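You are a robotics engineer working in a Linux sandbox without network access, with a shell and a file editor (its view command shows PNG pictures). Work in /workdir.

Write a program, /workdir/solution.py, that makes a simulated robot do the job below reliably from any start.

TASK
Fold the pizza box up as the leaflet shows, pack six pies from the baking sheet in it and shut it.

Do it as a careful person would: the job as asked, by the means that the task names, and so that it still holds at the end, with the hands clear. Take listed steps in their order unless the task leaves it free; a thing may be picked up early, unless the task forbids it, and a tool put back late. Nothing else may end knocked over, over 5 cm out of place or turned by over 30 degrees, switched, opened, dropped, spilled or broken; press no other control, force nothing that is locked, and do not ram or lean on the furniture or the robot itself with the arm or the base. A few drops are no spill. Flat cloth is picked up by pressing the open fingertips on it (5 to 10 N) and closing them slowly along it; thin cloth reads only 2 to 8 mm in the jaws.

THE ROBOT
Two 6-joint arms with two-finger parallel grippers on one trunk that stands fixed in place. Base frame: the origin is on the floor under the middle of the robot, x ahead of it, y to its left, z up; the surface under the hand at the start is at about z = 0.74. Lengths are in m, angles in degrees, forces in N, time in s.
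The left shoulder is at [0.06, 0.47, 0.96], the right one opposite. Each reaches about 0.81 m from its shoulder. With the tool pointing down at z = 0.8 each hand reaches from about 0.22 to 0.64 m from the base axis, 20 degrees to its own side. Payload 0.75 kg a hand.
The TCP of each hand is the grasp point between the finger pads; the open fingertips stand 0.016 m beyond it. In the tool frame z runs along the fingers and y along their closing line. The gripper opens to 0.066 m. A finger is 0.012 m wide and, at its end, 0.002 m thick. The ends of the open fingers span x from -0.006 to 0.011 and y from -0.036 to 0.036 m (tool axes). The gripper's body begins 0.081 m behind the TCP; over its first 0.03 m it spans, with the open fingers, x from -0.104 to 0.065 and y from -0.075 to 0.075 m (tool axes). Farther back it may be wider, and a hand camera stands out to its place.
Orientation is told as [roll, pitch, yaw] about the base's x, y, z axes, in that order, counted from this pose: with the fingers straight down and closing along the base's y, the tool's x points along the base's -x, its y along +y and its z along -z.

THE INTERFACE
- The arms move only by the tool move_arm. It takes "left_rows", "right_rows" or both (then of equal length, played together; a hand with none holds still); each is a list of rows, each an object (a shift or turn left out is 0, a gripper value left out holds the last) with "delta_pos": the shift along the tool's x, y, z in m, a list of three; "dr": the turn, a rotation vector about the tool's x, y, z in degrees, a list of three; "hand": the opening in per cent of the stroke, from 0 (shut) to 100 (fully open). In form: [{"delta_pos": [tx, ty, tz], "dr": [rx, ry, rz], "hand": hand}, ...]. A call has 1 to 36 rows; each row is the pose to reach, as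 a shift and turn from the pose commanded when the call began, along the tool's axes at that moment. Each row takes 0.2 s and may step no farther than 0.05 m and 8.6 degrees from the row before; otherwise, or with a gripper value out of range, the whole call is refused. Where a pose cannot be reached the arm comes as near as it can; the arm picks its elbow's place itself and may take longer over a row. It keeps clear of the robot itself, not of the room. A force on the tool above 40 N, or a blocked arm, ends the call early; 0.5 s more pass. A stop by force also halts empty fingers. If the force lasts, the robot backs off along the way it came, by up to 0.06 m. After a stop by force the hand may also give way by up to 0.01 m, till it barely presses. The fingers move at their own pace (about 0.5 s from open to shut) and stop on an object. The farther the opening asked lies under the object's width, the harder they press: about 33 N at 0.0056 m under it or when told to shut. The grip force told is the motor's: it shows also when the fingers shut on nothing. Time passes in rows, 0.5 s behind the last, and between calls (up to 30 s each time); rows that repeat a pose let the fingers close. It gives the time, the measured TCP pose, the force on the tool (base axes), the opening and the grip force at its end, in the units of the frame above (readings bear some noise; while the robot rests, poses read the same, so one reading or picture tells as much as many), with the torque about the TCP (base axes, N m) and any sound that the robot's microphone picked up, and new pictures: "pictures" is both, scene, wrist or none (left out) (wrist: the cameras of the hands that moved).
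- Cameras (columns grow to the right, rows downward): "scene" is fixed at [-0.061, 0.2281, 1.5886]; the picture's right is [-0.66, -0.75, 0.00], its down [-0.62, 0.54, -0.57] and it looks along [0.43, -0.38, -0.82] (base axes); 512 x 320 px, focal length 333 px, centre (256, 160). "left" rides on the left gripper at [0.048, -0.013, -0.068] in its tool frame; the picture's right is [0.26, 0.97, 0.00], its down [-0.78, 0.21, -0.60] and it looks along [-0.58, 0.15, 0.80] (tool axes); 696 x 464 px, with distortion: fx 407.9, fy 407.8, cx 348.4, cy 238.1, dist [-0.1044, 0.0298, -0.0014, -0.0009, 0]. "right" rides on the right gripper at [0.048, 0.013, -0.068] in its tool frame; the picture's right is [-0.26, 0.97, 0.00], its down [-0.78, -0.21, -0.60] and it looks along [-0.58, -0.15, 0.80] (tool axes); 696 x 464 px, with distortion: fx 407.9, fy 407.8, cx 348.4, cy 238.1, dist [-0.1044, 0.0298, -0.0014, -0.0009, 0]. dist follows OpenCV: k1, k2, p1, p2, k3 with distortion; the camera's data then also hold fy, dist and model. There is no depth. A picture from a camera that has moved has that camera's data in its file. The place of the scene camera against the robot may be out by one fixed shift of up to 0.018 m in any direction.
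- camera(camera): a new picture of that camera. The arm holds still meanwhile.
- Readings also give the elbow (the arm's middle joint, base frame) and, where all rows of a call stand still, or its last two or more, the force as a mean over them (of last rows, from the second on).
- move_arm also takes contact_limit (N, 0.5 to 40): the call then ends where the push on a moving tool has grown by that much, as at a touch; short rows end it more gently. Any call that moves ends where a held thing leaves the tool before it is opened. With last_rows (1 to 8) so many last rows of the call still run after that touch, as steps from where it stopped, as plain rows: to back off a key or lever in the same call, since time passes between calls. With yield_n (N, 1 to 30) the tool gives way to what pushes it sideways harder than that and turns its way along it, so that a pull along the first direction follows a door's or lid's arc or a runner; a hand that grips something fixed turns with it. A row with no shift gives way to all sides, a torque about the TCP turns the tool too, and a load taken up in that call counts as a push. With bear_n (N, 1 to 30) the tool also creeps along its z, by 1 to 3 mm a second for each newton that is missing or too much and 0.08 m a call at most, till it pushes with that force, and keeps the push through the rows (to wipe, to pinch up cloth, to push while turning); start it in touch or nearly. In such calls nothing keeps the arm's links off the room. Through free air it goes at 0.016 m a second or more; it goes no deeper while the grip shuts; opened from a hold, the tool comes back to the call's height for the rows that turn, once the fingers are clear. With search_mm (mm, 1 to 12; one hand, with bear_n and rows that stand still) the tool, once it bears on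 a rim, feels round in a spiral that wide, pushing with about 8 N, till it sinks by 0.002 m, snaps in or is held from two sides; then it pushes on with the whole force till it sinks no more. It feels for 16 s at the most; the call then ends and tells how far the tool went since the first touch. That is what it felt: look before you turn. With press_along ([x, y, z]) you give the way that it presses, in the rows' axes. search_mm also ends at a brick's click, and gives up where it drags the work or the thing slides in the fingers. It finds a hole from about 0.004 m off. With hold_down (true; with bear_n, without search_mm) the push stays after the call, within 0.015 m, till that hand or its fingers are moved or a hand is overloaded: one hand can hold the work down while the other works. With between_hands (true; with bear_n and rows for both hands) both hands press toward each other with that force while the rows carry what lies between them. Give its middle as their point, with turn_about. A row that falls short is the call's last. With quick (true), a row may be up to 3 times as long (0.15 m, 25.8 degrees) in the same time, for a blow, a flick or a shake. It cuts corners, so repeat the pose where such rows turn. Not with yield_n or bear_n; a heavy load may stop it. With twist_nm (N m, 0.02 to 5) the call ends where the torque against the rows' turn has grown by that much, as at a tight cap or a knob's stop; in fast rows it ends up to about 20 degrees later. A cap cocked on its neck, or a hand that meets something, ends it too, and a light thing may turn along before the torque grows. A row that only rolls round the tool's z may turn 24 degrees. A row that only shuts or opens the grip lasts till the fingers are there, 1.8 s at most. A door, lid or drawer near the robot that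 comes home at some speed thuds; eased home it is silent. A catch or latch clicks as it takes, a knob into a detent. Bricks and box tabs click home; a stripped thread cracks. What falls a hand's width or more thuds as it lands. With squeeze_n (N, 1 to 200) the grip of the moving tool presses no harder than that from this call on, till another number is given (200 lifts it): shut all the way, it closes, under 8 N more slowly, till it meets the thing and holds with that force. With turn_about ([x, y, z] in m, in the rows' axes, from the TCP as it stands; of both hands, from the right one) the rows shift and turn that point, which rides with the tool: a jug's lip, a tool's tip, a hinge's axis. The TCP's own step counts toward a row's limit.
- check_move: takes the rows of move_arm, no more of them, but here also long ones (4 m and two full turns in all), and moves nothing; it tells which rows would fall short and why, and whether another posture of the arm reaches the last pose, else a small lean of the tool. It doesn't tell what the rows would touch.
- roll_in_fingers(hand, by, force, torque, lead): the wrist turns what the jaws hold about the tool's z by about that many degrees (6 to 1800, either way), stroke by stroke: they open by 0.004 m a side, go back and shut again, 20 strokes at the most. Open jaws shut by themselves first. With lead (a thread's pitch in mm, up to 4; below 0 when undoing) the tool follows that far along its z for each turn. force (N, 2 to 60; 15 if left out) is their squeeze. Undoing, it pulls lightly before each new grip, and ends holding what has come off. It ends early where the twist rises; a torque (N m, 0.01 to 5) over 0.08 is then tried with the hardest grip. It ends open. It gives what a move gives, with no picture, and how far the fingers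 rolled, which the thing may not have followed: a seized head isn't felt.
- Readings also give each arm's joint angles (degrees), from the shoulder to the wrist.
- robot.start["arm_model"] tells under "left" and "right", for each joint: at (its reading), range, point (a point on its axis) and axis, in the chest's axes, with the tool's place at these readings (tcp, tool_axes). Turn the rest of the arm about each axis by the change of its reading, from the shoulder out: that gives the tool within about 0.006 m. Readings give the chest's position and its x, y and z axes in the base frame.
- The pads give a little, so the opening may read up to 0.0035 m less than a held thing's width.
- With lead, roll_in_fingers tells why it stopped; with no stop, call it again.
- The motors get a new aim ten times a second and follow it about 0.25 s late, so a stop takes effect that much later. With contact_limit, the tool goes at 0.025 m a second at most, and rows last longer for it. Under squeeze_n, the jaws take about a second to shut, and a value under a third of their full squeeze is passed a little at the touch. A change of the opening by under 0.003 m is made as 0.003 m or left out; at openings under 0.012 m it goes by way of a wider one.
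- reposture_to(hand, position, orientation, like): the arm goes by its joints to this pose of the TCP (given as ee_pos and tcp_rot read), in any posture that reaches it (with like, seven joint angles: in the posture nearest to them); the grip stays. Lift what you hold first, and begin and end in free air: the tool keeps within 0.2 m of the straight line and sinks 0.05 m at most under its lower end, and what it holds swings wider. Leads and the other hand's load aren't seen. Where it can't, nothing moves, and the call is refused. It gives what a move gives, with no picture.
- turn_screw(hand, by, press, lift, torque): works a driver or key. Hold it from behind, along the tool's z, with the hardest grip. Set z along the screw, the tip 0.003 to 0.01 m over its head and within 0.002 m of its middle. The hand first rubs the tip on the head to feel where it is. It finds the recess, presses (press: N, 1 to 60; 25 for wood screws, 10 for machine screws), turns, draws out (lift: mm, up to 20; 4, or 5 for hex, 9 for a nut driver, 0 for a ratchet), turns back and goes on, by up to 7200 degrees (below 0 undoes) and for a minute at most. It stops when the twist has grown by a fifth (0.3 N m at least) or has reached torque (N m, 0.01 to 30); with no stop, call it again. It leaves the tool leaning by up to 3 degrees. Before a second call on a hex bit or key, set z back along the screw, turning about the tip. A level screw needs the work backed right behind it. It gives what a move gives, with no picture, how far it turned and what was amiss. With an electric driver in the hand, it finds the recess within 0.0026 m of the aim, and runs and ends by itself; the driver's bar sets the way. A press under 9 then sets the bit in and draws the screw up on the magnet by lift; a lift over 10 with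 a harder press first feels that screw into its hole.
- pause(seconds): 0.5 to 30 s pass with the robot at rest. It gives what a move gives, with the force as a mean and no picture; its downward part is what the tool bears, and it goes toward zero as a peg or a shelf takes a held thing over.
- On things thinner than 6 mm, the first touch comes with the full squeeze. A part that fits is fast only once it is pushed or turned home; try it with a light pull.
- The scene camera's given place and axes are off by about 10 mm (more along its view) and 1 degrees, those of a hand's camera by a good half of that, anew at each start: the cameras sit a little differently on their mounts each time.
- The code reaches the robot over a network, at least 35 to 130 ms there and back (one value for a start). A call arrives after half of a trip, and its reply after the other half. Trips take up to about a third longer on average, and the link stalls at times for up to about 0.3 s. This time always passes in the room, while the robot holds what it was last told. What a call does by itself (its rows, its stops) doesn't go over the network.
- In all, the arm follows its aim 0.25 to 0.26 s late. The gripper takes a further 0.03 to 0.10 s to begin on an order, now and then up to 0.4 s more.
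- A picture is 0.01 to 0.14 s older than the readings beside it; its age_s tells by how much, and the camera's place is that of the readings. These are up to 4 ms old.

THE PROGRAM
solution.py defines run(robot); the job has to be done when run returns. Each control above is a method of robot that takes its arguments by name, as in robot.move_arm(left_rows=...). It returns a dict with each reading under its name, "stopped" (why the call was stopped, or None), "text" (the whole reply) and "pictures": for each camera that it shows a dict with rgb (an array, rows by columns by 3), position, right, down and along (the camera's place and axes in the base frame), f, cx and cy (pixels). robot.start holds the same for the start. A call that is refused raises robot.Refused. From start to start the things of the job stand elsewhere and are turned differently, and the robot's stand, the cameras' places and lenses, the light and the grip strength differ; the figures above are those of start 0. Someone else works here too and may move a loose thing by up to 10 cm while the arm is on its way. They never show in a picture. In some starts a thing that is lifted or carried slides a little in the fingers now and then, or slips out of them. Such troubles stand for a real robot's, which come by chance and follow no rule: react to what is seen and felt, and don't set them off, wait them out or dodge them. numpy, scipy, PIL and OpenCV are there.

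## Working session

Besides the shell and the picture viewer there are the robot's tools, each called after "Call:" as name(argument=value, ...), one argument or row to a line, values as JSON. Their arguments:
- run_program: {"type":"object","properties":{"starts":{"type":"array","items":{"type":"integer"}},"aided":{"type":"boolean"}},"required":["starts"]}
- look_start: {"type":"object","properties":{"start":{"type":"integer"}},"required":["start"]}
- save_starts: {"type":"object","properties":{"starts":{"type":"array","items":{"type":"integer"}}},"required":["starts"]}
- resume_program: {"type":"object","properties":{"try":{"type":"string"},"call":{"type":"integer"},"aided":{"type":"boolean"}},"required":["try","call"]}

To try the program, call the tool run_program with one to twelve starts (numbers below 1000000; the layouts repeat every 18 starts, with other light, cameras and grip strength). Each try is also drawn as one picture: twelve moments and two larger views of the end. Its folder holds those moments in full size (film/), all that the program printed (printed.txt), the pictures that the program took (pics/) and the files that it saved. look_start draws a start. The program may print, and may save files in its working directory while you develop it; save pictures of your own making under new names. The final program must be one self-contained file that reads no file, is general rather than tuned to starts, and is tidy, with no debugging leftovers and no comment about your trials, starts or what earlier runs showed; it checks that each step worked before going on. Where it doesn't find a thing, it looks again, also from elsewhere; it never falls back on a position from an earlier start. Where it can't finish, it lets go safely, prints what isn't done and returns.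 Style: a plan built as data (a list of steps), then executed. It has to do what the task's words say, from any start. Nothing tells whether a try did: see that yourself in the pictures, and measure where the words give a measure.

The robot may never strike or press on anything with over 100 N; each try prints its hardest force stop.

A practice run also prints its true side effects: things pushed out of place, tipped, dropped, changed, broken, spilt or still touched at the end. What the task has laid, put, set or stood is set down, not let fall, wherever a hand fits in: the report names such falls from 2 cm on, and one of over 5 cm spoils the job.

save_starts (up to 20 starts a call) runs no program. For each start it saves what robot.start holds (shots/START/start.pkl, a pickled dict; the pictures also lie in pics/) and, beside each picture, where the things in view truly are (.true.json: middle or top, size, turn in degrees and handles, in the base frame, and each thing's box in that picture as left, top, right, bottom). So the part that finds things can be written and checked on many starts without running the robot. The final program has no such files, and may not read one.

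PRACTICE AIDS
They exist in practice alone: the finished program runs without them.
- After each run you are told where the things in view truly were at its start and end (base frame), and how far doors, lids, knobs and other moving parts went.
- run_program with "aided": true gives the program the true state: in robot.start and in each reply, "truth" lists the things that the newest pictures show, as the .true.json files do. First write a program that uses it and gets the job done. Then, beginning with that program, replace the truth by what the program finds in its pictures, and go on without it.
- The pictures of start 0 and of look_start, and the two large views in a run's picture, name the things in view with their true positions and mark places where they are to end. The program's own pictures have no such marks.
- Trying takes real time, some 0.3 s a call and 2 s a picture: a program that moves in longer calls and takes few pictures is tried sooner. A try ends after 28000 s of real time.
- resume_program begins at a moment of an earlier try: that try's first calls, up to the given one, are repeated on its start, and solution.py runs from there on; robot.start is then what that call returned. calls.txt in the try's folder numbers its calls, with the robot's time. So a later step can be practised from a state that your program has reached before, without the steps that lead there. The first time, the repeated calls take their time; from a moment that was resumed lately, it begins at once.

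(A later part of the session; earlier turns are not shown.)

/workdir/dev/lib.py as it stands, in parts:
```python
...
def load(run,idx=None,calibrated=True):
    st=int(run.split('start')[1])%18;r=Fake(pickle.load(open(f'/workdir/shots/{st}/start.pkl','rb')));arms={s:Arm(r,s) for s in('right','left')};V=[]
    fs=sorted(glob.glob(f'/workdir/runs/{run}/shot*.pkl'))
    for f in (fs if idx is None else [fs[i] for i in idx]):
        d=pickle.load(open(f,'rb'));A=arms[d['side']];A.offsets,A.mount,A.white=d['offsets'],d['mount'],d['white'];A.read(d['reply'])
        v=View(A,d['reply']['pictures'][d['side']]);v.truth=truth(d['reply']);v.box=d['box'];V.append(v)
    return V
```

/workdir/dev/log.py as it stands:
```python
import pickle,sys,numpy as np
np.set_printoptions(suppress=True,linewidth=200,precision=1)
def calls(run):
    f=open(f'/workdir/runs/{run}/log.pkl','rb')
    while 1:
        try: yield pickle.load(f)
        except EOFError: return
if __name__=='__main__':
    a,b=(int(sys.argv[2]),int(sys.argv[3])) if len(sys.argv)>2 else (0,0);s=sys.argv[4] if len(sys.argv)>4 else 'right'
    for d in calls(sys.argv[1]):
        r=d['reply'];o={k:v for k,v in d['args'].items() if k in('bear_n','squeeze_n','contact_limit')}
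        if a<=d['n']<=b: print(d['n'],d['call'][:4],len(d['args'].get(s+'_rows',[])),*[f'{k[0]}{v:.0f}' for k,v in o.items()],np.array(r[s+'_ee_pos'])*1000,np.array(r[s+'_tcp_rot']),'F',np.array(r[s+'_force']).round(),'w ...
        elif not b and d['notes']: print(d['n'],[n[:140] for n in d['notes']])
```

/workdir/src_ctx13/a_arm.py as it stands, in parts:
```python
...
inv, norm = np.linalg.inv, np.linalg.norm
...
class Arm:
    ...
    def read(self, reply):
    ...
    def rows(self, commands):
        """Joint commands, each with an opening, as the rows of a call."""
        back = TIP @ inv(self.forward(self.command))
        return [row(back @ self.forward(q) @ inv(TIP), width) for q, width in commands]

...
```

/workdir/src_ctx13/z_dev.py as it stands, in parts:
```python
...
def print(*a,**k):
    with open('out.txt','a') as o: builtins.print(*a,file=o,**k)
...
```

```bash
cd /workdir; for s in 3 6 13 17 23 25 27 28 29 30 34; do python3 dev/st.py 077_start$s roll_over lock_front | sed -n '1p;16,40p' | cut -c1-90; done
```

```text
077_start3 590 615
605 in-8,62 out52,62 z-2 g0 y-356 W66/88/1 E85,89 S83,92
606 in-28,55 out32,55 z-0 g0 y-360 W84/90/2 E108,89 S87,92
607 in-32,49 out28,49 z22 g1 y-360 W85/95/6 E108,90 S92,92
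608 in-31,48 out27,48 z37 g3 y-360 W85/92/12 E107,90 S92,92
609 in-31,56 out30,56 z-4 g0 y-360 W77/95/3 E89,89 S89,92
610 in-38,55 out23,55 z-2 g0 y-360 W79/95/3 E91,89 S89,91
611 in-40,44 out20,44 z12 g0 y-360 W80/86/25 E92,89 S90,91
612 in-39,37 out19,36 z11 g0 y-360 W82/79/42 E91,89 S91,91
613 in-39,35 out7,35 z2 g4 y-358 W84/81/42 E89,89 S91,91
614 in-34,28 out3,28 z0 g3 y-377 W88/97/34 E90,90 S90,91
615 in-28,16 out3,16 z7 g2 y-383 W89/98/51 E90,90 S90,91
077_start6 528 549
543 in-9,65 out51,65 z-1 g0 y-369 W66/83/2 E86,87 S86,87
544 in-29,58 out30,58 z-1 g0 y-373 W80/88/4 E93,90 S87,87
545 in-33,47 out27,47 z15 g1 y-373 W84/92/17 E95,92 S91,90
546 in-32,40 out25,40 z17 g0 y-373 W85/86/37 E94,89 S92,91
547 in-37,33 out6,33 z6 g0 y-369 W88/97/30 E90,90 S91,91
548 in-41,26 out-2,26 z6 g2 y-376 W88/98/35 E90,90 S91,91
549 in-34,19 out-3,19 z8 g3 y-378 W89/98/49 E90,90 S91,91
077_start13 684 706
699 in-8,64 out52,64 z-2 g0 y-349 W69/84/2 E89,87 S91,86
700 in-30,57 out30,58 z-2 g0 y-351 W86/88/3 E89,101 S91,88
701 in-33,48 out27,48 z18 g0 y-351 W88/95/10 E90,100 S91,92
702 in-31,43 out26,43 z22 g0 y-351 W88/89/28 E90,96 S91,92
703 in-37,34 out6,34 z0 g0 y-348 W88/98/28 E90,90 S91,91
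704 in-38,30 out1,31 z4 g2 y-356 W88/98/31 E90,90 S91,91
705 in-35,23 out-0,23 z2 g2 y-360 W89/98/44 E90,90 S91,91 (right hand): the held thing lef
706 in-30,23 out-0,23 z4 g4 y-362 W89/98/49 E90,90 S91,91
077_start17 563 585
578 in35,64 out95,64 z-1 g0 y-363 W54/60/0 E89,86 S92,87
579 in-3,64 out57,64 z-2 g0 y-380 W70/82/1 E89,87 S92,86
580 in-23,57 out37,57 z-2 g0 y-385 W84/88/3 E89,95 S92,88
581 in-25,44 out35,44 z14 g0 y-385 W86/92/22 E90,94 S92,92
582 in-26,35 out31,35 z8 g1 y-385 W88/98/32 E90,90 S92,91
583 in-30,31 out16,31 z6 g0 y-382 W88/98/34 E90,90 S92,91
584 in-35,25 out4,25 z7 g2 y-385 W88/98/36 E90,90 S92,91
585 in-28,18 out3,18 z9 g4 y-388 W89/98/49 E90,90 S92,91
077_start23 560 588
575 in34,62 out94,62 z-3 g0 y-328 W52/64/0 E82,89 S82,92
576 in35,66 out95,66 z-4 g0 y-328 W52/64/0 E82,89 S82,92
577 in-0,64 out60,64 z-1 g0 y-347 W64/86/1 E84,89 S81,92
578 in-22,59 out38,59 z-0 g0 y-350 W82/88/2 E109,89 S84,92
579 in-24,51 out36,51 z21 g1 y-351 W84/95/8 E105,89 S92,92
580 in-24,51 out35,51 z37 g3 y-351 W84/93/11 E104,89 S92,92
581 in-23,60 out38,60 z-3 g0 y-351 W76/92/3 E88,89 S88,92
582 in-27,57 out34,57 z-2 g0 y-355 W77/95/4 E89,89 S89,92
583 in-28,49 out33,49 z16 g0 y-355 W78/85/27 E89,89 S90,92
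584 in-30,37 out27,37 z6 g0 y-354 W85/79/49 E89,89 S90,92
585 in-33,34 out11,34 z-1 g0 y-352 W86/87/41 E89,90 S90,92
586 in-32,29 out4,29 z-1 g2 y-365 W88/95/38 E90,90 S90,92
587 in-26,20 out6,20 z1 g1 y-367 W89/97/50 E90,90 S90,92 (right hand): the held thing left
588 in-27,22 out4,22 z0 g4 y-366 W88/97/49 E90,90 S90,92
077_start25 755 780
770 in-8,67 out52,67 z-3 g0 y-344 W61/85/2 E87,85 S88,85
771 in-28,60 out32,60 z-0 g0 y-348 W75/91/4 E88,96 S88,86
772 in-32,51 out28,51 z20 g0 y-348 W79/92/14 E89,98 S90,91
773 in-32,46 out26,46 z26 g2 y-348 W80/79/37 E89,98 S90,92
774 in-32,59 out29,59 z-4 g0 y-348 W67/87/19 E88,87 S90,88
775 in-38,59 out22,59 z-2 g0 y-348 W69/86/19 E88,91 S90,88
776 in-41,49 out19,49 z19 g0 y-348 W72/75/40 E89,93 S90,90
777 in-41,42 out17,42 z18 g0 y-348 W76/54/69 E89,93 S90,91
778 in-39,41 out8,41 z4 g9 y-347 W78/50/75 E89,92 S90,91
779 in-38,33 out-0,33 z0 g1 y-362 W86/81/51 E89,89 S90,90
780 in-33,19 out-2,18 z6 g1 y-366 W88/96/53 E90,90 S90,90
077_start27 546 571
561 in-6,63 out53,63 z-2 g0 y-364 W69/80/8 E86,77 S82,90
562 in-26,56 out33,57 z1 g0 y-368 W86/81/10 E108,77 S86,90
563 in-30,49 out30,49 z23 g0 y-368 W89/89/13 E108,77 S92,90
564 in-29,48 out28,48 z6 g1 y-368 W88/86/18 E106,77 S92,90 (right hand): the force on the 
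565 in-26,62 out34,62 z-4 g0 y-367 W72/85/10 E87,77 S86,90
566 in-34,61 out26,61 z-1 g0 y-367 W76/84/10 E94,77 S86,90
567 in-39,48 out22,49 z9 g0 y-367 W80/91/16 E98,77 S91,90
568 in-38,43 out19,43 z17 g0 y-367 W81/83/32 E98,77 S92,90
569 in-37,41 out9,42 z13 g8 y-365 W82/80/37 E96,77 S92,90
570 in-34,39 out8,41 z14 g11 y-369 W82/77/45 E95,77 S92,90
571 in-30,21 out1,21 z7 g2 y-383 W90/98/47 E90,77 S90,90
077_start28 516 538
531 in-0,68 out60,68 z-1 g0 y-355 W63/76/11 E84,86 S83,86
532 in-20,62 out40,62 z0 g0 y-359 W76/79/13 E96,88 S83,86
533 in-26,47 out34,47 z15 g0 y-359 W82/86/27 E95,89 S91,90
534 in-27,35 out30,34 z6 g1 y-359 W86/86/44 E90,89 S91,90
535 in-30,38 out13,38 z0 g0 y-352 W87/91/30 E89,89 S90,90
536 in-31,33 out7,33 z-0 g2 y-362 W89/95/31 E90,90 S90,90
537 in-23,18 out6,18 z1 g2 y-371 W89/97/53 E90,90 S90,90 (right hand): the held thing left
538 in-24,26 out6,26 z-5 g2 y-368 T2 W89/97/52 E90,90 S90,90
077_start29 467 488
482 in-3,65 out57,65 z-1 g0 y-371 W66/83/1 E89,89 S92,91
483 in-21,58 out38,58 z-2 g0 y-378 W79/91/3 E89,89 S92,91
484 in-23,49 out37,49 z21 g0 y-379 W79/87/24 E89,89 S92,91
485 in-25,36 out32,35 z6 g0 y-379 W87/88/46 E90,90 S92,91
486 in-30,31 out15,31 z3 g0 y-374 W88/96/38 E90,90 S92,91
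487 in-34,25 out4,25 z4 g1 y-380 W88/97/38 E90,90 S92,91
488 in-28,18 out3,18 z6 g2 y-384 W89/98/50 E90,90 S92,91
077_start30 675 697
690 in-4,63 out55,64 z-2 g0 y-352 W68/86/2 E89,87 S92,86
691 in-22,57 out37,57 z1 g0 y-356 W83/89/3 E89,98 S92,88
692 in-26,48 out34,49 z17 g0 y-356 W86/95/12 E90,98 S92,92
693 in-25,44 out32,44 z24 g0 y-356 W86/90/29 E90,95 S92,92
694 in-31,33 out13,33 z2 g1 y-354 W88/98/31 E90,90 S92,91
695 in-35,30 out4,30 z4 g2 y-359 W88/98/31 E90,90 S92,91
696 in-27,19 out4,19 z1 g3 y-363 W89/98/50 E90,90 S92,91 (right hand): the held thing left
697 in-27,22 out4,22 z-4 g4 y-366 W89/98/50 E90,90 S92,91
077_start34 677 703
692 in-6,64 out53,64 z-1 g0 y-355 W71/80/2 E88,75 S78,86
693 in-29,57 out31,57 z1 g0 y-357 W91/80/3 E118,75 S84,87
694 in-30,50 out29,51 z24 g0 y-357 W91/88/7 E119,75 S92,90
695 in-30,51 out28,51 z6 g0 y-357 W90/89/6 E118,75 S92,90 (right hand): the force on the t
696 in-27,62 out33,63 z-2 g0 y-358 W76/87/3 E88,75 S86,88
697 in-33,60 out27,61 z-2 g0 y-361 W78/88/4 E91,75 S87,87
698 in-38,49 out23,49 z10 g0 y-361 W82/94/10 E96,75 S91,90
699 in-37,41 out20,42 z11 g0 y-361 W84/87/27 E95,75 S92,91
700 in-37,40 out8,40 z7 g0 y-357 W84/87/30 E95,75 S92,90
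701 in-35,39 out6,40 z9 g10 y-365 W85/86/33 E94,75 S92,90
702 in-29,23 out1,24 z2 g2 y-372 W90/98/44 E90,75 S90,90 (right hand): the held thing left
703 in-30,23 out1,23 z6 g3 y-372 W90/98/44 E90,75 S90,90
```

```bash
cd /workdir; python3 dev/st.py 077_start19 510 586 | head -40 | cut -c1-100; sed -n '124,150p' runs/077_start19/out.txt; python3 dev/st.py 077_start25 lock_front 800 | cut -c1-100
```

```text
077_start19 510 586
511 in57,16 out59,16 z3 g33 y-472 W9/60/21 E67,82 S88,91
512 in57,15 out59,15 z2 g12 y-473 W8/60/22 E67,81 S88,91
513 in57,11 out59,11 z-0 g12 y-473 W4/64/26 E67,78 S88,91
514 in57,9 out59,9 z-0 g11 y-475 W1/68/29 E67,78 S88,91
515 in57,10 out59,10 z2 g11 y-477 W3/60/27 E67,78 S88,91
516 in57,10 out59,10 z3 g16 y-477 W3/60/27 E67,78 S88,91
517 in58,8 out60,8 z2 g16 y-475 W0/65/29 E67,78 S88,91
518 in58,8 out60,8 z6 g16 y-475 W0/65/33 E67,78 S88,91
519 in58,8 out60,8 z2 g16 y-477 W1/62/28 E67,78 S88,91
520 in57,8 out60,8 z3 g7 y-477 W1/62/28 E67,78 S88,91
521 in58,7 out60,7 z10 g8 y-475 W-0/60/34 E67,78 S88,91
522 in58,7 out60,7 z12 g8 y-475 W-0/59/38 E67,78 S88,91
523 in58,7 out60,7 z5 g8 y-476 W0/60/31 E67,78 S88,91
524 in45,6 out77,6 z2 g0 y-478 W5/60/31 E67,78 S88,91
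525 in42,11 out74,10 z-5 g0 y-478 W12/60/31 E67,78 S88,90
526 in54,12 out56,12 z0 g33 y-474 W11/69/16 E67,77 S88,90
527 in53,12 out56,12 z0 g11 y-474 W11/69/16 E67,77 S88,90
528 in54,12 out57,12 z-0 g12 y-473 W11/72/17 E67,77 S88,90
529 in54,11 out57,12 z-0 g12 y-473 W10/78/17 E67,77 S88,90
530 in54,14 out57,14 z1 g12 y-474 W13/67/17 E67,77 S87,90
531 in54,14 out57,14 z1 g16 y-474 W13/66/17 E67,77 S87,89
532 in54,12 out57,12 z-1 g16 y-472 W11/73/17 E67,77 S87,89
533 in54,8 out57,9 z-2 g15 y-472 W8/81/17 E67,77 S87,89
534 in55,12 out57,12 z1 g16 y-475 W11/69/17 E67,77 S87,89
535 in54,13 out58,13 z2 g8 y-475 W12/68/17 E67,77 S87,89
536 in55,10 out58,10 z0 g8 y-472 W9/74/18 E67,77 S87,89
537 in55,6 out58,7 z-1 g8 y-473 W5/80/21 E67,77 S87,89
538 in54,9 out58,9 z3 g8 y-475 W8/68/21 E67,77 S87,89
539 in41,10 out74,10 z2 g0 y-475 W11/68/24 E67,77 S87,89
540 in40,10 out73,9 z-2 g0 y-475 W12/68/24 E67,77 S87,89
541 in55,10 out58,10 z-0 g33 y-475 W9/71/17 E67,77 S87,89
542 in54,10 out57,10 z0 g12 y-474 W9/71/17 E67,77 S87,89
543 in55,8 out58,8 z0 g12 y-473 W7/76/18 E67,77 S87,89
544 in55,7 out58,8 z0 g11 y-474 W6/81/18 E67,77 S87,89
545 in54,11 out57,11 z2 g12 y-475 W9/69/19 E67,77 S87,89
546 in54,11 out57,11 z1 g16 y-475 W9/69/18 E67,77 S87,89
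547 in55,8 out58,8 z2 g16 y-472 W7/76/18 E67,77 S87,89
548 in55,5 out58,6 z-1 g16 y-473 W4/84/18 E67,77 S87,89
549 in55,7 out58,7 z2 g15 y-475 W5/74/18 E67,77 S87,89
== raise_flap front 50 @ 431 20:03
 look46 sh0.71 ov0.96 at 380,-347,1 err[ 7.4  3.4 -1.6  0.8] front=1/1.0
   close in -1,2.6 out 56,0.5 l-2 F7,8,16 w57 g7 d-7,-4,-1 a1.2 
   roll in 0,4.3 out 37,41.4 l45 F2,12,28 w52 g9 d-7,-5,-1 a52.2 
 look47 sh0.76 ov0.92 at 378,-355,1 err[ 8.1  3.  -0.3  1.5] front=29/27.6
   close in -12,3.0 out 47,2.4 l-1 F5,6,21 w59 g6 d-8,-4,-2 a30.0 
   roll in -1,3.7 out 25,32.4 l48 F1,10,28 w39 g0 d-9,-8,-2 a89.1 
 look48 sh0.80 ov0.93 at 375,-364,-1 err[ 7.6  4.8 -0.1  0.4] front=51/50.3
== roll_over @ 484 20:06
   take in 5,23.1 out 7,23.3 l4 F7,2,-4 w2 g33 d-7,-2,-0 t1 a92.0 
   take in -8,19.8 out -6,20.0 l4 F-4,-3,2 w2 g33 d-6,-1,-1 a92.0 
 look49 sh0.74 ov0.92 at 376,-362,-1 err[ 7.3  3.3 -0.5  1.2] front=48/47.5
   roll in 6,65.4 out 66,65.7 l0 F5,5,-1 w60 g0 d-9,-28,-0 a59.3 
   roll in -14,56.9 out 46,57.2 l0 F4,4,-1 w60 g0 d-9,-32,-0 a74.9 
   roll in -17,52.2 out 44,52.0 l-0 F-5,-2,27 w60 g1 d-9,-32,-0 a76.3 
   roll in -17,44.5 out 41,44.2 l-0 F-5,-2,24 w58 g0 d-9,-32,-0 a80.8 
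   roll in -17,58.9 out 44,58.9 l-0 F3,2,-2 w60 g0 d-9,-32,-0 a56.3 
   roll in -26,56.0 out 35,56.1 l0 F6,4,-3 w60 g0 d-9,-32,-0 a50.9 
   roll in -23,43.3 out 38,43.0 l-0 F2,2,4 w61 g1 d-9,-37,-0 a43.7 
   roll in -11,34.4 out 47,34.1 l-0 F0,2,3 w58 g1 d-10,-47,-0 a30.9 
   roll in 3,32.2 out 48,32.1 l-0 F3,4,1 w45 g0 d-10,-59,-0 a28.3 
   roll in 14,24.6 out 53,24.5 l-0 F1,3,3 w39 g0 d-10,-86,-0 a19.1 
   roll in 26,16.7 out 56,16.6 l-0 F-1,-0,4 w30 g1 d-10,-94,-0 a10.2 
== lock_front @ 510 20:07
   shut in 57,16.5 out 59,16.5 l0 F-0,0,3 w2 g33 d-10,-110,-0 a8.9 
   rock in 57,15.7 out 59,15.7 l-0 F-1,0,2 w2 g12 d-11,-111,-0 a8.1 
   rock in 57,11.8 out 59,11.9 l4 F4,2,-0 w2 g12 d-11,-111,-0 a3.6 
077_start25 780 800
781 in-23,18 out-3,18 z8 g31 y-370 W89/92/69 E90,90 S90,90
782 in-24,16 out-2,18 z10 g31 y-370 W89/90/72 E90,90 S90,89
783 in-25,14 out0,19 z9 g31 y-370 W91/85/77 E92,92 S90,89
784 in-11,15 out-2,16 z2 g31 y-378 W90/70/110 E90,90 S90,89
785 in-11,15 out-2,16 z1 g12 y-379 W90/73/107 E90,90 S90,89
786 in-12,14 out0,16 z3 g12 y-377 W90/80/101 E90,90 S90,89 heard: click, click
787 in-22,12 out9,18 z1 g0 y-377 W90/80/99 E90,90 S90,89
788 in-26,20 out6,20 z2 g0 y-377 W90/80/99 E90,90 S90,89
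789 in-25,102 out6,101 z-4 g0 y-377 W90/80/99 E90,90 S90,89
790 in-174,121 out-173,121 z-0 g0 y-377 W90/80/99 E90,90 S90,89
791 in-175,120 out-174,121 z0 g0 y-377 W90/80/99 E90,90 S90,89
792 in-149,113 out-148,110 z2 g0 y-377 W90/80/99 E90,90 S90,89
793 in-149,29 out-148,26 z2 g0 y-377 W90/80/99 E90,90 S90,89
794 in-148,28 out-148,28 z-3 g31 y-377 W90/80/99 E90,90 S92,89
795 in-148,28 out-148,28 z2 g31 y-323 W90/80/99 E90,90 S92,89
796 in-148,29 out-147,27 z2 g0 y-323 W90/80/99 E90,90 S92,89
797 in-146,85 out-145,84 z-4 g0 y-323 W90/80/99 E90,90 S92,89
798 in-167,113 out-166,114 z-2 g0 y-323 W90/80/99 E90,90 S92,89
799 in-168,113 out-166,114 z-3 g0 y-323 W90/80/99 E90,90 S92,89
800 in-389,119 out-388,120 z0 g0 y-323 W90/80/99 E90,90 S92,89
```

```bash
cd /workdir; cat dev/log.py; python3 - <<'E'
import sys;sys.path.insert(0,'dev')
from log import calls
import re
for s in (3,6,13,17,19,23,25,27,28,29,30,34):
    txt=open(f'runs/077_start{s}/out.txt').read()
    marks=[(int(m[2]),m[1]) for m in re.finditer(r'== (.*) @ (\d+)',txt)]
    out=[]
    for d in calls(f'077_start{s}'):
        st=d['reply'].get('stopped')
        if st and 'force' in st:
            step=[k for n,k in marks if n<d['n']][-1]
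            f=re.findall(r'(\d+) N',st)
            out.append(f"{d['n']}:{step[:22].replace('raise_flap ','')[:9]}:{f[0] if f else st[:40]}")
    print(s,len(out),' '.join(out))
    if s==34:
        for d in calls(f'077_start{s}'):
            if d['reply'].get('stopped'): print(d['n'],d['reply']['stopped'][:230]);break
E
cat runs/077_start34/printed.txt | head; ls runs/077_start34 | head -20; grep -n -i "force" runs/077_start34/calls.txt | head -5
```

```text
import pickle,sys,numpy as np
np.set_printoptions(suppress=True,linewidth=200,precision=1)
def calls(run):
    f=open(f'/workdir/runs/{run}/log.pkl','rb')
    while 1:
        try: yield pickle.load(f)
        except EOFError: return
if __name__=='__main__':
    a,b=(int(sys.argv[2]),int(sys.argv[3])) if len(sys.argv)>2 else (0,0);s=sys.argv[4] if len(sys.argv)>4 else 'right'
    for d in calls(sys.argv[1]):
        r=d['reply'];o={k:v for k,v in d['args'].items() if k in('bear_n','squeeze_n','contact_limit')}
        if a<=d['n']<=b: print(d['n'],d['call'][:4],len(d['args'].get(s+'_rows',[])),*[f'{k[0]}{v:.0f}' for k,v in o.items()],np.array(r[s+'_ee_pos'])*1000,np.array(r[s+'_tcp_rot']),'F',np.array(r[s+'_force']).round(),'w%.1f g%.0f'%(r[s+'_gripper_width']*1000,r[s+'_grip_force']),[n[:110] for n in d['notes']] or '')
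        elif not b and d['notes']: print(d['n'],[n[:140] for n in d['notes']])
3 4 116:far side :44 245:near side:40 682:far wing :47 707:far wing :49
6 4 80:far side :46 200:near side:40 499:front 50:53 620:far wing :44
13 8 75:far side :40 150:far side :52 152:far side :53 229:near side:40 249:near side:40 271:near side:40 345:near side:40 770:far wing :40
17 5 52:far side :40 145:near side:40 190:near side:40 331:fold_ear :44 661:far wing :40
19 3 52:far side :45 107:far side :40 171:near side:40
23 8 89:far side :44 130:far side :40 205:near side:41 492:front 50:40 641:far wing :42 667:far wing :40 754:near wing:51 1012:pack:54
25 10 227:near side:40 247:near side:43 278:near side:40 300:near side:40 322:near side:40 353:near side:40 372:near side:40 394:near side:40 428:near side:40 449:near side:40
27 10 69:far side :60 94:far side :48 126:far side :41 143:far side :40 162:far side :47 163:far side :53 348:fold_ear :41 564:roll_over:44 633:far wing :43 659:far wing :49
28 15 70:far side :54 89:far side :40 118:far side :54 156:far side :44 163:far side :41 176:far side :43 184:far side :40 186:far side :55 206:far side :49 214:far side :48 215:far side :57 218:far side :47 417:top 65 12:44 577:far wing :42 603:far wing :47
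29 4 76:far side :43 529:far wing :40 557:far wing :42 652:near wing:51
30 4 50:far side :44 248:near side:40 360:near side:40 375:near side:40
34 18 48:far side :48 70:far side :51 97:far side :84 123:far side :47 144:far side :40 157:far side :45 163:far side :50 177:far side :47 185:far side :40 187:far side :61 212:far side :41 214:far side :53 235:far side :50 237:far side :48 350:near side:40 369:near side:40 695:roll_over:46 959:flap 97 1:44
48 stopped in row 4 (right hand): the force on the tool passed its limit at 48 N (the readings are from after the stop); the commanded pose is now the measured one
calls.txt
film
film.png
log.pkl
out.txt
pics
printed.txt
shot000.pkl
shot001.pkl
shot002.pkl
shot003.pkl
shot004.pkl
shot005.pkl
shot006.pkl
shot007.pkl
shot008.pkl
shot009.pkl
shot010.pkl
shot011.pkl
shot012.pkl
```

```bash
cd /workdir; sed -n '1,62p' runs/077_start34/out.txt | cut -c1-150; python3 dev/log.py 077_start34 76 100 | cut -c1-190
```

```text
== survey @ 0 19:42
calibration [2.2 1.6 1.  2.1 1.8 1.4 0.9 1.4 1.3 1.4 2.2 1.4 1.2] [  -0.3   -0.     0.4    0.9   -1.3    1.8    0.1   -0.1   -0.     0.2    0.2    0.1
== fetch_blank @ 29 19:43
== raise_flap far side 87 153 @ 29 19:43
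 look13 sh0.82 ov0.90 at 290,-302,15 err[ 2.6  1.5  0.2 -0.3] far side=0/0.0
   close in -11,2.5 out 53,0.2 l-2 F12,5,18 w64 g5 d-4,-2,0 a0.0 
   roll in -10,2.7 out 28,19.3 l23 F3,2,14 w42 g0 d-14,-4,-2 a9.4 
   # 48 stopped in row 4 (right hand): the force on the tool passed its limit 
 look14 sh0.86 ov0.89 at 279,-303,13 err[ 1.4  1.1 -1.9 -0.3] far side=8/9.4
   close in -12,2.4 out 52,-0.3 l-2 F11,4,21 w64 g6 d-2,-1,-1 a9.1 
   # 70 stopped in row 3 (right hand): the force on the tool passed its limit 
   roll in -4,4.3 out 47,34.1 l30 F1,0,-0 w60 g0 d-14,-2,-2 a18.0  the force on the tool passed 
 look15 sh0.81 ov0.91 at 271,-305,11 err[ 1.7  2.8 -2.9 -0.4] far side=20/18.0
   close in -11,2.4 out 48,0.2 l-2 F10,2,18 w59 g6 d-3,-3,-1 a18.7 
   roll in 1,3.7 out 30,34.4 l46 F7,3,32 w42 g10 d-19,-5,-2 a72.7 
   # 97 stopped in row 2 (right hand): the force on the tool passed its limit 
 look16 sh0.75 ov0.92 at 253,-316,11 err[ 1.1  0.1 -0.1 -0.6] far side=33/33.8
 look18 sh0.83 ov0.90 at 253,-316,12 err[ 0.8 -0.5 -0.7 -0. ] far side=29/33.8
 look19 sh0.76 ov0.93 at 253,-316,12 err[ 0.9  0.  -0.2 -0.5] far side=31/33.8
   close in -14,2.5 out 25,1.2 l-2 F1,1,28 w40 g4 d-1,-0,0 a57.0 
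   # 123 stopped in row 3 (right hand): the force on the tool passed its limit 
   roll in -15,3.1 out 20,19.7 l25 F-2,-0,7 w39 g2 d-1,-0,0 a82.9  the force on the tool passed 
 look20 sh0.66 ov0.93 at 251,-316,12 err[-0.8 -0.4 -0.1 -0.2] far side=40/44.9
   close in -16,2.5 out 18,1.2 l-2 F2,2,22 w34 g3 d-0,0,0 a65.3 
   # 144 stopped in row 3 (right hand): the force on the tool passed its limit 
   roll in -16,3.3 out 13,18.7 l27 F-1,-1,6 w34 g1 d-0,0,0 a93.2  the force on the tool passed 
 look21 sh0.79 ov0.92 at 252,-315,12 err[ 4.8  1.9 -0.5 -0. ] far side=54/50.1
   press in -27,2.7 out 38,4.8 l2 F3,1,15 w65 g0 d-6,-2,0 a50.1 
   # 157 stopped in row 8 (right hand): the force on the tool passed its limit 
   lean in -27,3.7 out -0,27.2 l41 F2,3,21 w36 g0 d-11,-2,-1 a111.6 
   over in -25,3.7 out -9,17.8 l41 F2,4,21 w22 g0 d-11,-2,-1 a127.7 
   over in -25,3.8 out -11,15.7 l41 F3,2,20 w18 g2 d-11,-2,-1 a134.0 
   # 163 stopped in row 6 (right hand): the force on the tool passed its limit 
   back in -22,2.9 out 20,9.4 l9 F-4,-5,31 w43 g0 d-17,-5,-1 a79.8 
 look22 sh0.82 ov0.96 at 239,-319,11 err[ 4.1  0.8 -0.1  0.1] far side=83/79.8
   press in -51,2.8 out 14,4.6 l2 F4,2,17 w66 g0 d-5,-2,-0 a79.8 
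   # 177 stopped in row 8 (right hand): the force on the tool passed its limit 
   # 179 right hand out of reach, approached as far as the arm can: row 4 (row 
   lean in -52,3.6 out -6,41.0 l39 F-1,2,25 w60 g0 d-10,2,-1 a107.4 
   # 180 right hand out of reach, approached as far as the arm can: row 1 (row 
   over in -51,3.9 out -7,39.5 l38 F2,3,16 w57 g0 d-11,1,-1 a109.7 
   # 181 right hand out of reach, approached as far as the arm can: row 1 (row 
   over in -51,3.6 out -9,36.8 l38 F2,3,15 w54 g0 d-11,1,-1 a113.4 
   # 182 right hand out of reach, approached as far as the arm can: row 1 (row 
   over in -51,3.6 out -12,34.3 l38 F-2,1,24 w50 g0 d-11,1,-1 a117.6 
   # 183 right hand out of reach, approached as far as the arm can: row 1 (row 
   over in -50,3.7 out -14,32.0 l38 F0,0,13 w46 g0 d-11,1,-1 a121.4 
   # 184 right hand out of reach, approached as far as the arm can: row 1 (row 
   over in -49,3.5 out -16,29.0 l38 F-1,1,18 w41 g0 d-11,1,-1 a126.1 
   # 185 stopped (right hand): the force on the tool passed its limit at 40 N (
   # 186 right hand out of reach, approached as far as the arm can: row 2 (row 
   # 187 stopped in row 3 (right hand): the force on the tool passed its limit 
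   # 188 right hand out of reach, approached as far as the arm can: row 3 (row 
   back in -41,3.0 out 6,7.8 l6 F2,-9,24 w48 g0 d-16,-6,-0 a86.6 
 look23 sh0.81 ov0.96 at 219,-321,11 err[ 4.6  1.4 -1.2  0.5] far side=82/79.8
 look25 sh0.70 ov0.79 at 214,-322,12 err[ 0.3 -0.4 -0.8  0.8] far side=76/79.8
 look26 sh0.70 ov0.98 at 214,-322,11 err[ 0.4  0.2 -0.7  0.4] far side=77/79.8
   press in -50,2.7 out 15,4.9 l2 F3,1,16 w65 g0 d-0,-0,-0 a79.8 
   # 206 right hand out of reach, approached as far as the arm can: row 4 (row 
   lean in -51,3.1 out -1,23.6 l22 F-6,3,29 w54 g0 d-6,4,-1 a104.5 
   # 207 right hand out of reach, approached as far as the arm can: row 1 (row 
   over in -51,3.0 out -4,22.1 l22 F-0,6,16 w51 g0 d-6,3,-1 a109.7 
76 move 1 s200 [ 410.6 -332.2  877.1] [  1.5   1.2 105.2] F [-5. -3.  1.] w65.8 g0 
77 move 6 [ 402.9 -338.9  777.7] [  2.6   0.6 103.3] F [1. 1. 2.] w65.8 g0 
78 move 3 [ 400.8 -338.8  760.7] [  2.6   0.6 103.2] F [1. 0. 3.] w65.8 g0 
79 move 4 b5 [ 399.1 -339.8  757.7] [  2.9   0.6 103.3] F [ 2. -0. 14.] w65.8 g0 
80 move 4 b10 [ 398.7 -339.8  757.8] [  2.9   0.8 103.2] F [ 7.  2. 11.] w65.3 g0 
81 move 4 b16 [ 398.7 -339.9  757.8] [  2.8   0.8 103.2] F [ 7.  2. 17.] w65.3 g0 
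82 move 4 b21 [ 398.3 -340.2  757.8] [  2.9   0.8 103.1] F [ 6.  2. 19.] w64.5 g0 
83 move 8 b21 s6 [ 394.9 -341.   757.7] [  3.    0.8 103. ] F [10.  2. 18.] w59.2 g6 
84 move 3 b21 s4 [ 393.2 -341.9  757.4] [  3.9   0.8 102.8] F [ 4.  0. 22.] w58.3 g3 
85 move 2 b22 s8 [ 392.7 -342.1  758.6] [  1.6   0.8 102.9] F [13.  4. 30.] w56.5 g8 
86 move 2 b22 s18 [ 391.4 -342.1  759.9] [ -1.5   0.6 102.9] F [15.  4. 21.] w56.0 g18 
87 move 2 b22 s18 [ 390.  -342.2  761. ] [ -4.4   0.9 102.8] F [14.  4. 28.] w55.8 g17 
88 move 2 b22 s18 [ 385.  -344.5  761.5] [ -7.    0.9 102.6] F [10.  2. 23.] w43.7 g15 
89 move 2 b22 s18 [ 384.1 -344.5  762.1] [ -9.8   0.7 102.8] F [10.  3. 26.] w43.7 g10 
90 move 2 b22 s17 [ 382.3 -345.1  763.3] [-14.    0.7 102.9] F [11.  4. 20.] w43.5 g13 
91 move 2 b22 s16 [ 381.4 -346.   764.9] [-19.1   0.8 103.1] F [11.  5. 20.] w43.5 g12 
92 move 3 b22 s15 [ 383.7 -344.9  768.4] [-26.3   1.4 102.1] F [ 8.  2. 28.] w43.2 g12 
93 move 3 b22 s14 [ 380.  -342.3  771.5] [-33.9  -0.4 104.1] F [ 9. -1. 29.] w43.0 g11 
94 move 3 b22 s13 [ 374.8 -342.4  772.6] [-39.9  -0.1 104. ] F [11.  4. 28.] w42.5 g10 
95 move 3 b22 s12 [ 370.  -342.2  773.8] [-47.8   0.2 104.1] F [ 8.  4. 33.] w42.5 g9 
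96 paus 0 [ 368.9 -342.7  773.5] [-47.9   0.2 104.2] F [ 7.  3. 32.] w42.5 g10 
97 move 4 b10 s200 [ 369.4 -342.   775.3] [-48.4   1.5 105.8] F [-2.  1.  1.] w48.3 g10 ['stopped in row 2 (right hand): the force on the tool passed its limit at 84 N (the readings are from
98 move 11 b10 s200 [ 391.6 -347.4  766. ] [-13.7   0.3 106.2] F [-0. -6. 15.] w65.0 g0 
99 move 3 s200 [ 386.  -339.1  772. ] [-13.5  -0.6 105.1] F [ 4.  2. -5.] w66.0 g0 
100 move 5 [ 381.6 -339.8  868.7] [-13.   -0.6 104.6] F [ 1.  0. -5.] w66.0 g0 
```

```bash
cd /workdir; cat dev/pries.py; python3 dev/pries.py 077 'far side' 'near side' | cut -c1-230; cat dev/lay.py | head -30; ls shots | head -50; python3 -c "
import json,glob
for f in sorted(glob.glob('shots/7/pics/*scene*.true.json')): 
    for t in json.load(open(f)) if isinstance(json.load(open(f)),list) else json.load(open(f))['things']: print({k:v for k,v in t.items() if k in('name','centre','size','yaw','top')})
" | head -30
```

```text
# summary of the pries and overbends of a run: pries.py NNN [names]
import re,sys,glob
for f in sorted(glob.glob(f'/workdir/runs/{sys.argv[1]}_start*/out.txt')):
    out=[]
    for blk in open(f).read().split('== ')[1:]:
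        if blk.startswith('raise_flap'):
            name=re.match(r'raise_flap (.*?) \d',blk)[1];r=[]
            if sys.argv[2:] and name not in sys.argv[2:]: continue
            for l in blk.split('\n'):
                a=re.search(r' a(-?[\d.]+)',l)
                if l.startswith('   roll') and a: r.append(f"{float(a[1]):.0f}"+(f"(l{re.search(r' l(-?\d+)',l)[1]})" if float(a[1])<20 else ''))
                if 'force on the tool' in l and '#' in l: r.append('!')
                if l.startswith('   back') and a: r.append('B%.0f'%float(a[1]))
                m=re.search(re.escape(name)+r'=(-?\d+)/(-?[\d.]+)',l)
                if l.startswith(' look') and m and abs(float(m[1])-float(m[2]))>6: r.append(f'[saw {m[1]}/{float(m[2]):.0f}]')
            out.append(name+': '+' '.join(r))
    print(f.split('/')[3][4:],' | '.join(out))
start13 far side: 13(l35) 67 ! [saw 39/32] 102 B80 ! ! B90 | near side: 3(l16) 7(l21) ! 9(l17) ! 10(l16) ! 11(l23) 5(l12) 55 ! 50 99 B84 B87
start17 far side: 50 ! 81 B82 B92 | near side: ! 0(l9) 6(l26) ! 14(l24) 65 101 B87
start19 far side: 57 ! 90 B78 ! B90 | near side: 58 ! 32 94 B86 B92
start23 far side: 5(l19) 52 ! 82 ! B75 B83 | near side: 57 ! 31 84 B83 B91 [saw 101/91]
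start25 far side: 8(l21) 60 97 B79 B88 | near side: 8(l27) 9(l21) ! 10(l17) ! 26 ! 10(l11) ! 10(l23) ! 10(l25) ! 11(l10) ! 17(l9) ! 10(l11) ! 32 ! 13(l9) 65 105 B86 [saw 102/86]
start27 far side: 5(l19) ! 12(l28) 56 ! 92 ! ! B84 ! ! B84 | near side: 3(l15) 50 95 B85 B90 [saw 102/90] [saw 101/90] [saw 109/90]
start28 far side: 0(l11) 9(l23) ! ! 9(l14) 54 ! 99 ! ! B80 ! ! ! B84 ! ! ! B84 | near side: 23 94 B87
start29 far side: 18(l40) 71 ! B78 B91 | near side: 24 80 B80 B90
start3 far side: 0(l10) 4(l14) 10(l19) 57 ! 101 B84 | near side: 0(l12) 7(l26) ! 9(l12) 56 99 B82 B92
start30 far side: ! 9(l33) 64 106 B86 [saw 106/86] B90 [saw 110/90] | near side: 0(l9) 4(l16) 6(l9) ! 6(l14) 8(l15) 8(l28) 53 ! 38 ! 36 79 B79 B88
start34 far side: 9(l23) ! ! 18(l30) 73 ! ! 83 ! 93 ! ! B80 ! ! ! B87 ! ! B80 ! ! B80 | near side: 0(l11) 0(l11) 5(l20) 7(l12) ! 12(l25) ! 12(l12) 64 103 B86
start6 far side: 15(l35) 69 ! 102 B72 B88 | near side: 9(l26) ! 16(l27) 67 104 B86 B88
import json,glob,numpy as np,cv2,pickle
BP=np.load('dev/boxposes.npy')
def things(s):
    o=[]
    for f in sorted(glob.glob(f'shots/{s}/pics/*.true.json')):
        for t in json.load(open(f))['things']:
            if not any(t['name']==u['name'] and t.get('centre')==u.get('centre') for u in o): o.append(t)
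    return o
def R(a): a=np.radians(a);return np.array([[np.cos(a),-np.sin(a)],[np.sin(a),np.cos(a)]])
if __name__=='__main__':
  im=np.full((3*400,6*300,3),255,np.uint8)
  for s in range(18):
    T=things(s);sh=[t for t in T if t['name']=='baking sheet'];pies=[t['centre'][:2] for t in T if t['name']=='pie']
    other=set(t['name'] for t in T if not t['name'].startswith('pizza') and t['name'] not in('pie','baking sheet'))
    if not sh: print(s,'no sheet');continue
    sh=sh[0];P=np.array([[1,1],[1,-1],[-1,-1],[-1,1]])*np.array(sh['size'][:2])/2@R(sh['yaw']).T+sh['centre'][:2]
    E=np.vstack([a+(b-a)*np.linspace(0,1,50)[:,None] for a,b in zip(P,np.roll(P,1,0))])
    m=E[abs(E[:,0]-.37)<.11]
    print(s,'box',BP[s].round(2),'sheet',sh['centre'][:2],sh['yaw'],'ymin',P[:,1].min().round(3),'ymin@.37',m[:,1].min().round(3) if len(m) else None,len(pies),other)
    px=lambda p:np.round(np.c_[(s%6)*300+150-(np.atleast_2d(p)[:,1]+.2)*250,(s//6)*400+300-np.atleast_2d(p)[:,0]*250]).astype(np.int32)
0
1
10
11
12
13
14
15
16
17
2
3
4
5
6
7
8
9
{'name': 'pizza box', 'centre': [0.467, -0.282, 0.741], 'size': [0.203, 0.213, 0.003], 'yaw': 166.0}
{'name': 'pie', 'centre': [0.421, 0.079, 0.755], 'size': [0.05, 0.05, 0.022], 'yaw': -76.0}
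{'name': 'pizza box inside', 'top': [0.467, -0.283, 0.743], 'size': [0.176, 0.176], 'yaw': 166.0}
{'name': 'pie', 'centre': [0.501, 0.1, 0.755], 'size': [0.05, 0.05, 0.022], 'yaw': -39.0}
{'name': 'pie', 'centre': [0.602, 0.04, 0.755], 'size': [0.05, 0.05, 0.022], 'yaw': 109.0}
{'name': 'pie', 'centre': [0.441, -0.001, 0.755], 'size': [0.05, 0.05, 0.022], 'yaw': 35.0}
{'name': 'pie', 'centre': [0.582, 0.12, 0.755], 'size': [0.05, 0.05, 0.022], 'yaw': -2.0}
{'name': 'pie', 'centre': [0.522, 0.019, 0.755], 'size': [0.05, 0.05, 0.022], 'yaw': 72.0}
{'name': 'pizza box right front ear', 'centre': [0.377, -0.122, 0.741]}
{'name': 'pizza box right side', 'centre': [0.344, -0.251, 0.741]}
{'name': 'pizza box front wall', 'centre': [0.5, -0.153, 0.741]}
{'name': 'pizza box wall top', 'centre': [0.507, -0.125, 0.741]}
{'name': 'pizza box inner wall', 'centre': [0.514, -0.098, 0.741]}
{'name': 'pizza box right back ear', 'centre': [0.312, -0.378, 0.741]}
{'name': 'baking sheet', 'centre': [0.512, 0.06, 0.744], 'size': [0.17, 0.26, 0.009], 'yaw': -76.0}
{'name': 'pizza box back wall', 'centre': [0.435, -0.41, 0.741]}
```

```bash
cd /workdir; cat dev/lib.py | head -40; python3 - <<'E'
import sys;sys.path.insert(0,'dev')
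from log import calls
import re,numpy as np
# joint angles at the force stops
for s in (3,6,13,17,19,23,25,27,28,29,30,34):
    txt=open(f'runs/077_start{s}/out.txt').read()
    marks=[(int(m[2]),m[1]) for m in re.finditer(r'== (.*) @ (\d+)',txt)]
    prev=None
    for d in calls(f'077_start{s}'):
        st=d['reply'].get('stopped')
        if st and 'force' in st and int(re.findall(r'(\d+) N',st)[0])>=47:
            step=[k for n,k in marks if n<d['n']][-1];r=d['reply'];a=d['args'];rows=a.get('right_rows',[])
            print(s,d['n'],step[11:20],re.findall(r'(\d+) N',st)[0],st[8:17],'of',len(rows),'q',np.round(r['right_joint angles'])[[1,3,4,5]],'b',a.get('bear_n'),'s',a.get('squeeze_n'),'w %.0f>%.0f'%(prev['right_gripper_width']*1000,rows[-1].get('hand',-1)*.66 if rows else -1),'turn%.0f'%np.linalg.norm(rows[-1]['dr']) if rows else '','F0 %.0f'%np.linalg.norm(prev['right_force']))
        if 'right_force' in d['reply']: prev=d['reply']
E
```

```text
import pickle,sys,glob,time,json
for f in sorted(glob.glob('/workdir/src/[a-y]_*.py')): exec(compile(open(f).read(),f,'exec'))
np.set_printoptions(suppress=True,linewidth=200,precision=1)
class Fake:
    def __init__(s,start): s.start=start
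def draw(v,box,reach=3,scale=1):
    im=v.rgb.astype(np.uint8).copy();im[v.hidden>0]=(im[v.hidden>0]*.6+[0,30,60]).astype(np.uint8)
    im=cv2.resize(im,None,fx=scale,fy=scale,interpolation=cv2.INTER_AREA)
    n,f,p,nn,b=v.edges(box)
    for u,k in zip(p,b): cv2.circle(im,tuple(np.round(u*scale).astype(int).tolist()),1,[(0,0,255),(0,255,0),(255,0,255),(255,255,0)][int(k)],-1)
    for u in v.matches(box,reach)[2]: im[int(round(u[1]*scale))%im.shape[0],int(round(u[0]*scale))%im.shape[1]]=(255,255,255)
    return im
def sheet(ims,name,cols=3):
    ims=list(ims)+[ims[0]*0]*(-len(ims)%cols)
    cv2.imwrite('/workdir/pics/'+name,np.vstack([np.hstack(ims[i:i+cols]) for i in range(0,len(ims),cols)])[...,::-1])
BP=np.load('/workdir/dev/boxposes.npy')*[1000,1000,1]
exec(open('/workdir/src/z_dev.py').read().split('SHOTS=')[0])
def load(run,idx=None,calibrated=True):
    st=int(run.split('start')[1])%18;r=Fake(pickle.load(open(f'/workdir/shots/{st}/start.pkl','rb')));arms={s:Arm(r,s) for s in('right','left')};V=[]
    fs=sorted(glob.glob(f'/workdir/runs/{run}/shot*.pkl'))
    for f in (fs if idx is None else [fs[i] for i in idx]):
        d=pickle.load(open(f,'rb'));A=arms[d['side']];A.offsets,A.mount,A.white=d['offsets'],d['mount'],d['white'];A.read(d['reply'])
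        v=View(A,d['reply']['pictures'][d['side']]);v.truth=truth(d['reply']);v.box=d['box'];V.append(v)
    return V
3 682 far wing  47 in row 2  of 4 q [ 32. 127. 142.  32.] b 10 s 200 w 40>44 turn5 F0 30
3 707 far wing  49 in row 2  of 4 q [ 33. 131. 146.  38.] b 10 s 200 w 33>36 turn4 F0 31
6 499 front 50 53 in row 3  of 3 q [ 36. 119.  74.  54.] b 22 s 9.51142873972153 w 41>-1 turn8 F0 26
13 150 far side  52 in row 8  of 16 q [  25.  151. -153.   42.] b 17 s 200 w 18>65 turn0 F0 25
13 152 far side  53 in row 8  of 11 q [  24.  150. -152.   41.] b 17 s 200 w 35>65 turn2 F0 14
23 754 near wing 51 in row 2  of 2 q [ 24. 124.  -4.  45.] b 22 s 16.201003652037343 w 32>-1 turn3 F0 29
23 1012  54 in row 5  of 5 q [40. 65.  2. 71.] b None s None w 66>66 turn1 F0 34
27 69 far side  60 in row 3  of 3 q [  20.  136. -115.   10.] b 22 s 14.23 w 52>-1 turn9 F0 22
27 94 far side  48 in row 4  of 4 q [  20.  146. -149.   27.] b 10 s 200 w 45>48 turn5 F0 29
27 162 far side  47 (right ha of 0 q [  13.  157. -134.   23.] b None s None w 41>-1  F0 20
27 163 far side  53 in row 8  of 9 q [  12.  156. -131.   21.] b 17 s 200 w 41>66 turn3 F0 1
27 659 far wing  49 in row 2  of 4 q [ 30. 131. 141.  32.] b 10 s 200 w 36>40 turn4 F0 32
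28 70 far side  54 in row 4  of 4 q [  19.  137. -121.    5.] b 10 s 200 w 41>44 turn5 F0 19
28 118 far side  54 in row 3  of 4 q [  23.  155. -159.   47.] b 10 s 200 w 48>51 turn5 F0 32
28 186 far side  55 in row 8  of 9 q [ 11. 150. -72.   7.] b 17 s 200 w 62>-1 turn28 F0 8
28 206 far side  49 in row 8  of 10 q [  12.  163. -148.   30.] b 17 s 200 w 59>-1 turn30 F0 20
28 214 far side  48 (right ha of 0 q [  20.  166. -151.   46.] b None s None w 38>-1  F0 24
28 215 far side  57 in row 8  of 10 q [  17.  165. -151.   44.] b 17 s 200 w 38>66 turn3 F0 1
28 218 far side  47 in row 10 of 11 q [ 11. 149. -34.  10.] b 17 s 200 w 63>-1 turn34 F0 29
28 603 far wing  47 in row 3  of 4 q [ 30. 129. 142.  30.] b 10 s 200 w 37>41 turn4 F0 33
29 652 near wing 51 in row 2  of 2 q [ 22. 126.  -6.  39.] b 22 s 16.5 w 38>-1 turn3 F0 21
34 48 far side  48 in row 4  of 4 q [  20.  136. -112.    4.] b 10 s 200 w 42>45 turn5 F0 15
34 70 far side  51 in row 3  of 3 q [  18.  141. -152.   12.] b 22 s 14.23 w 55>-1 turn8 F0 26
34 97 far side  84 in row 2  of 4 q [  25.  154. -165.   47.] b 10 s 200 w 42>46 turn5 F0 33
34 123 far side  47 in row 3  of 3 q [  17.  145. -144.   10.] b 22 s 15.302528604628298 w 38>-1 turn7 F0 13
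34 163 far side  50 in row 6  of 9 q [  22.  160. -162.   45.] b 17 s 200 w 18>43 turn0 F0 39
34 177 far side  47 in row 8  of 10 q [  12.  157. -154.   21.] b 17 s 200 w 62>-1 turn30 F0 28
34 187 far side  61 in row 3  of 11 q [  16.  162. -160.   36.] b 17 s 200 w 50>-1 turn34 F0 3
34 214 far side  53 in row 5  of 11 q [ 11. 152. -75.   5.] b 17 s 200 w 48>-1 turn34 F0 31
34 235 far side  50 (right ha of 0 q [  9. 155. -83.   5.] b None s None w 44>-1  F0 11
34 237 far side  48 in row 9  of 11 q [ 17. 138.   1.  33.] b 17 s 200 w 50>-1 turn34 F0 17
```

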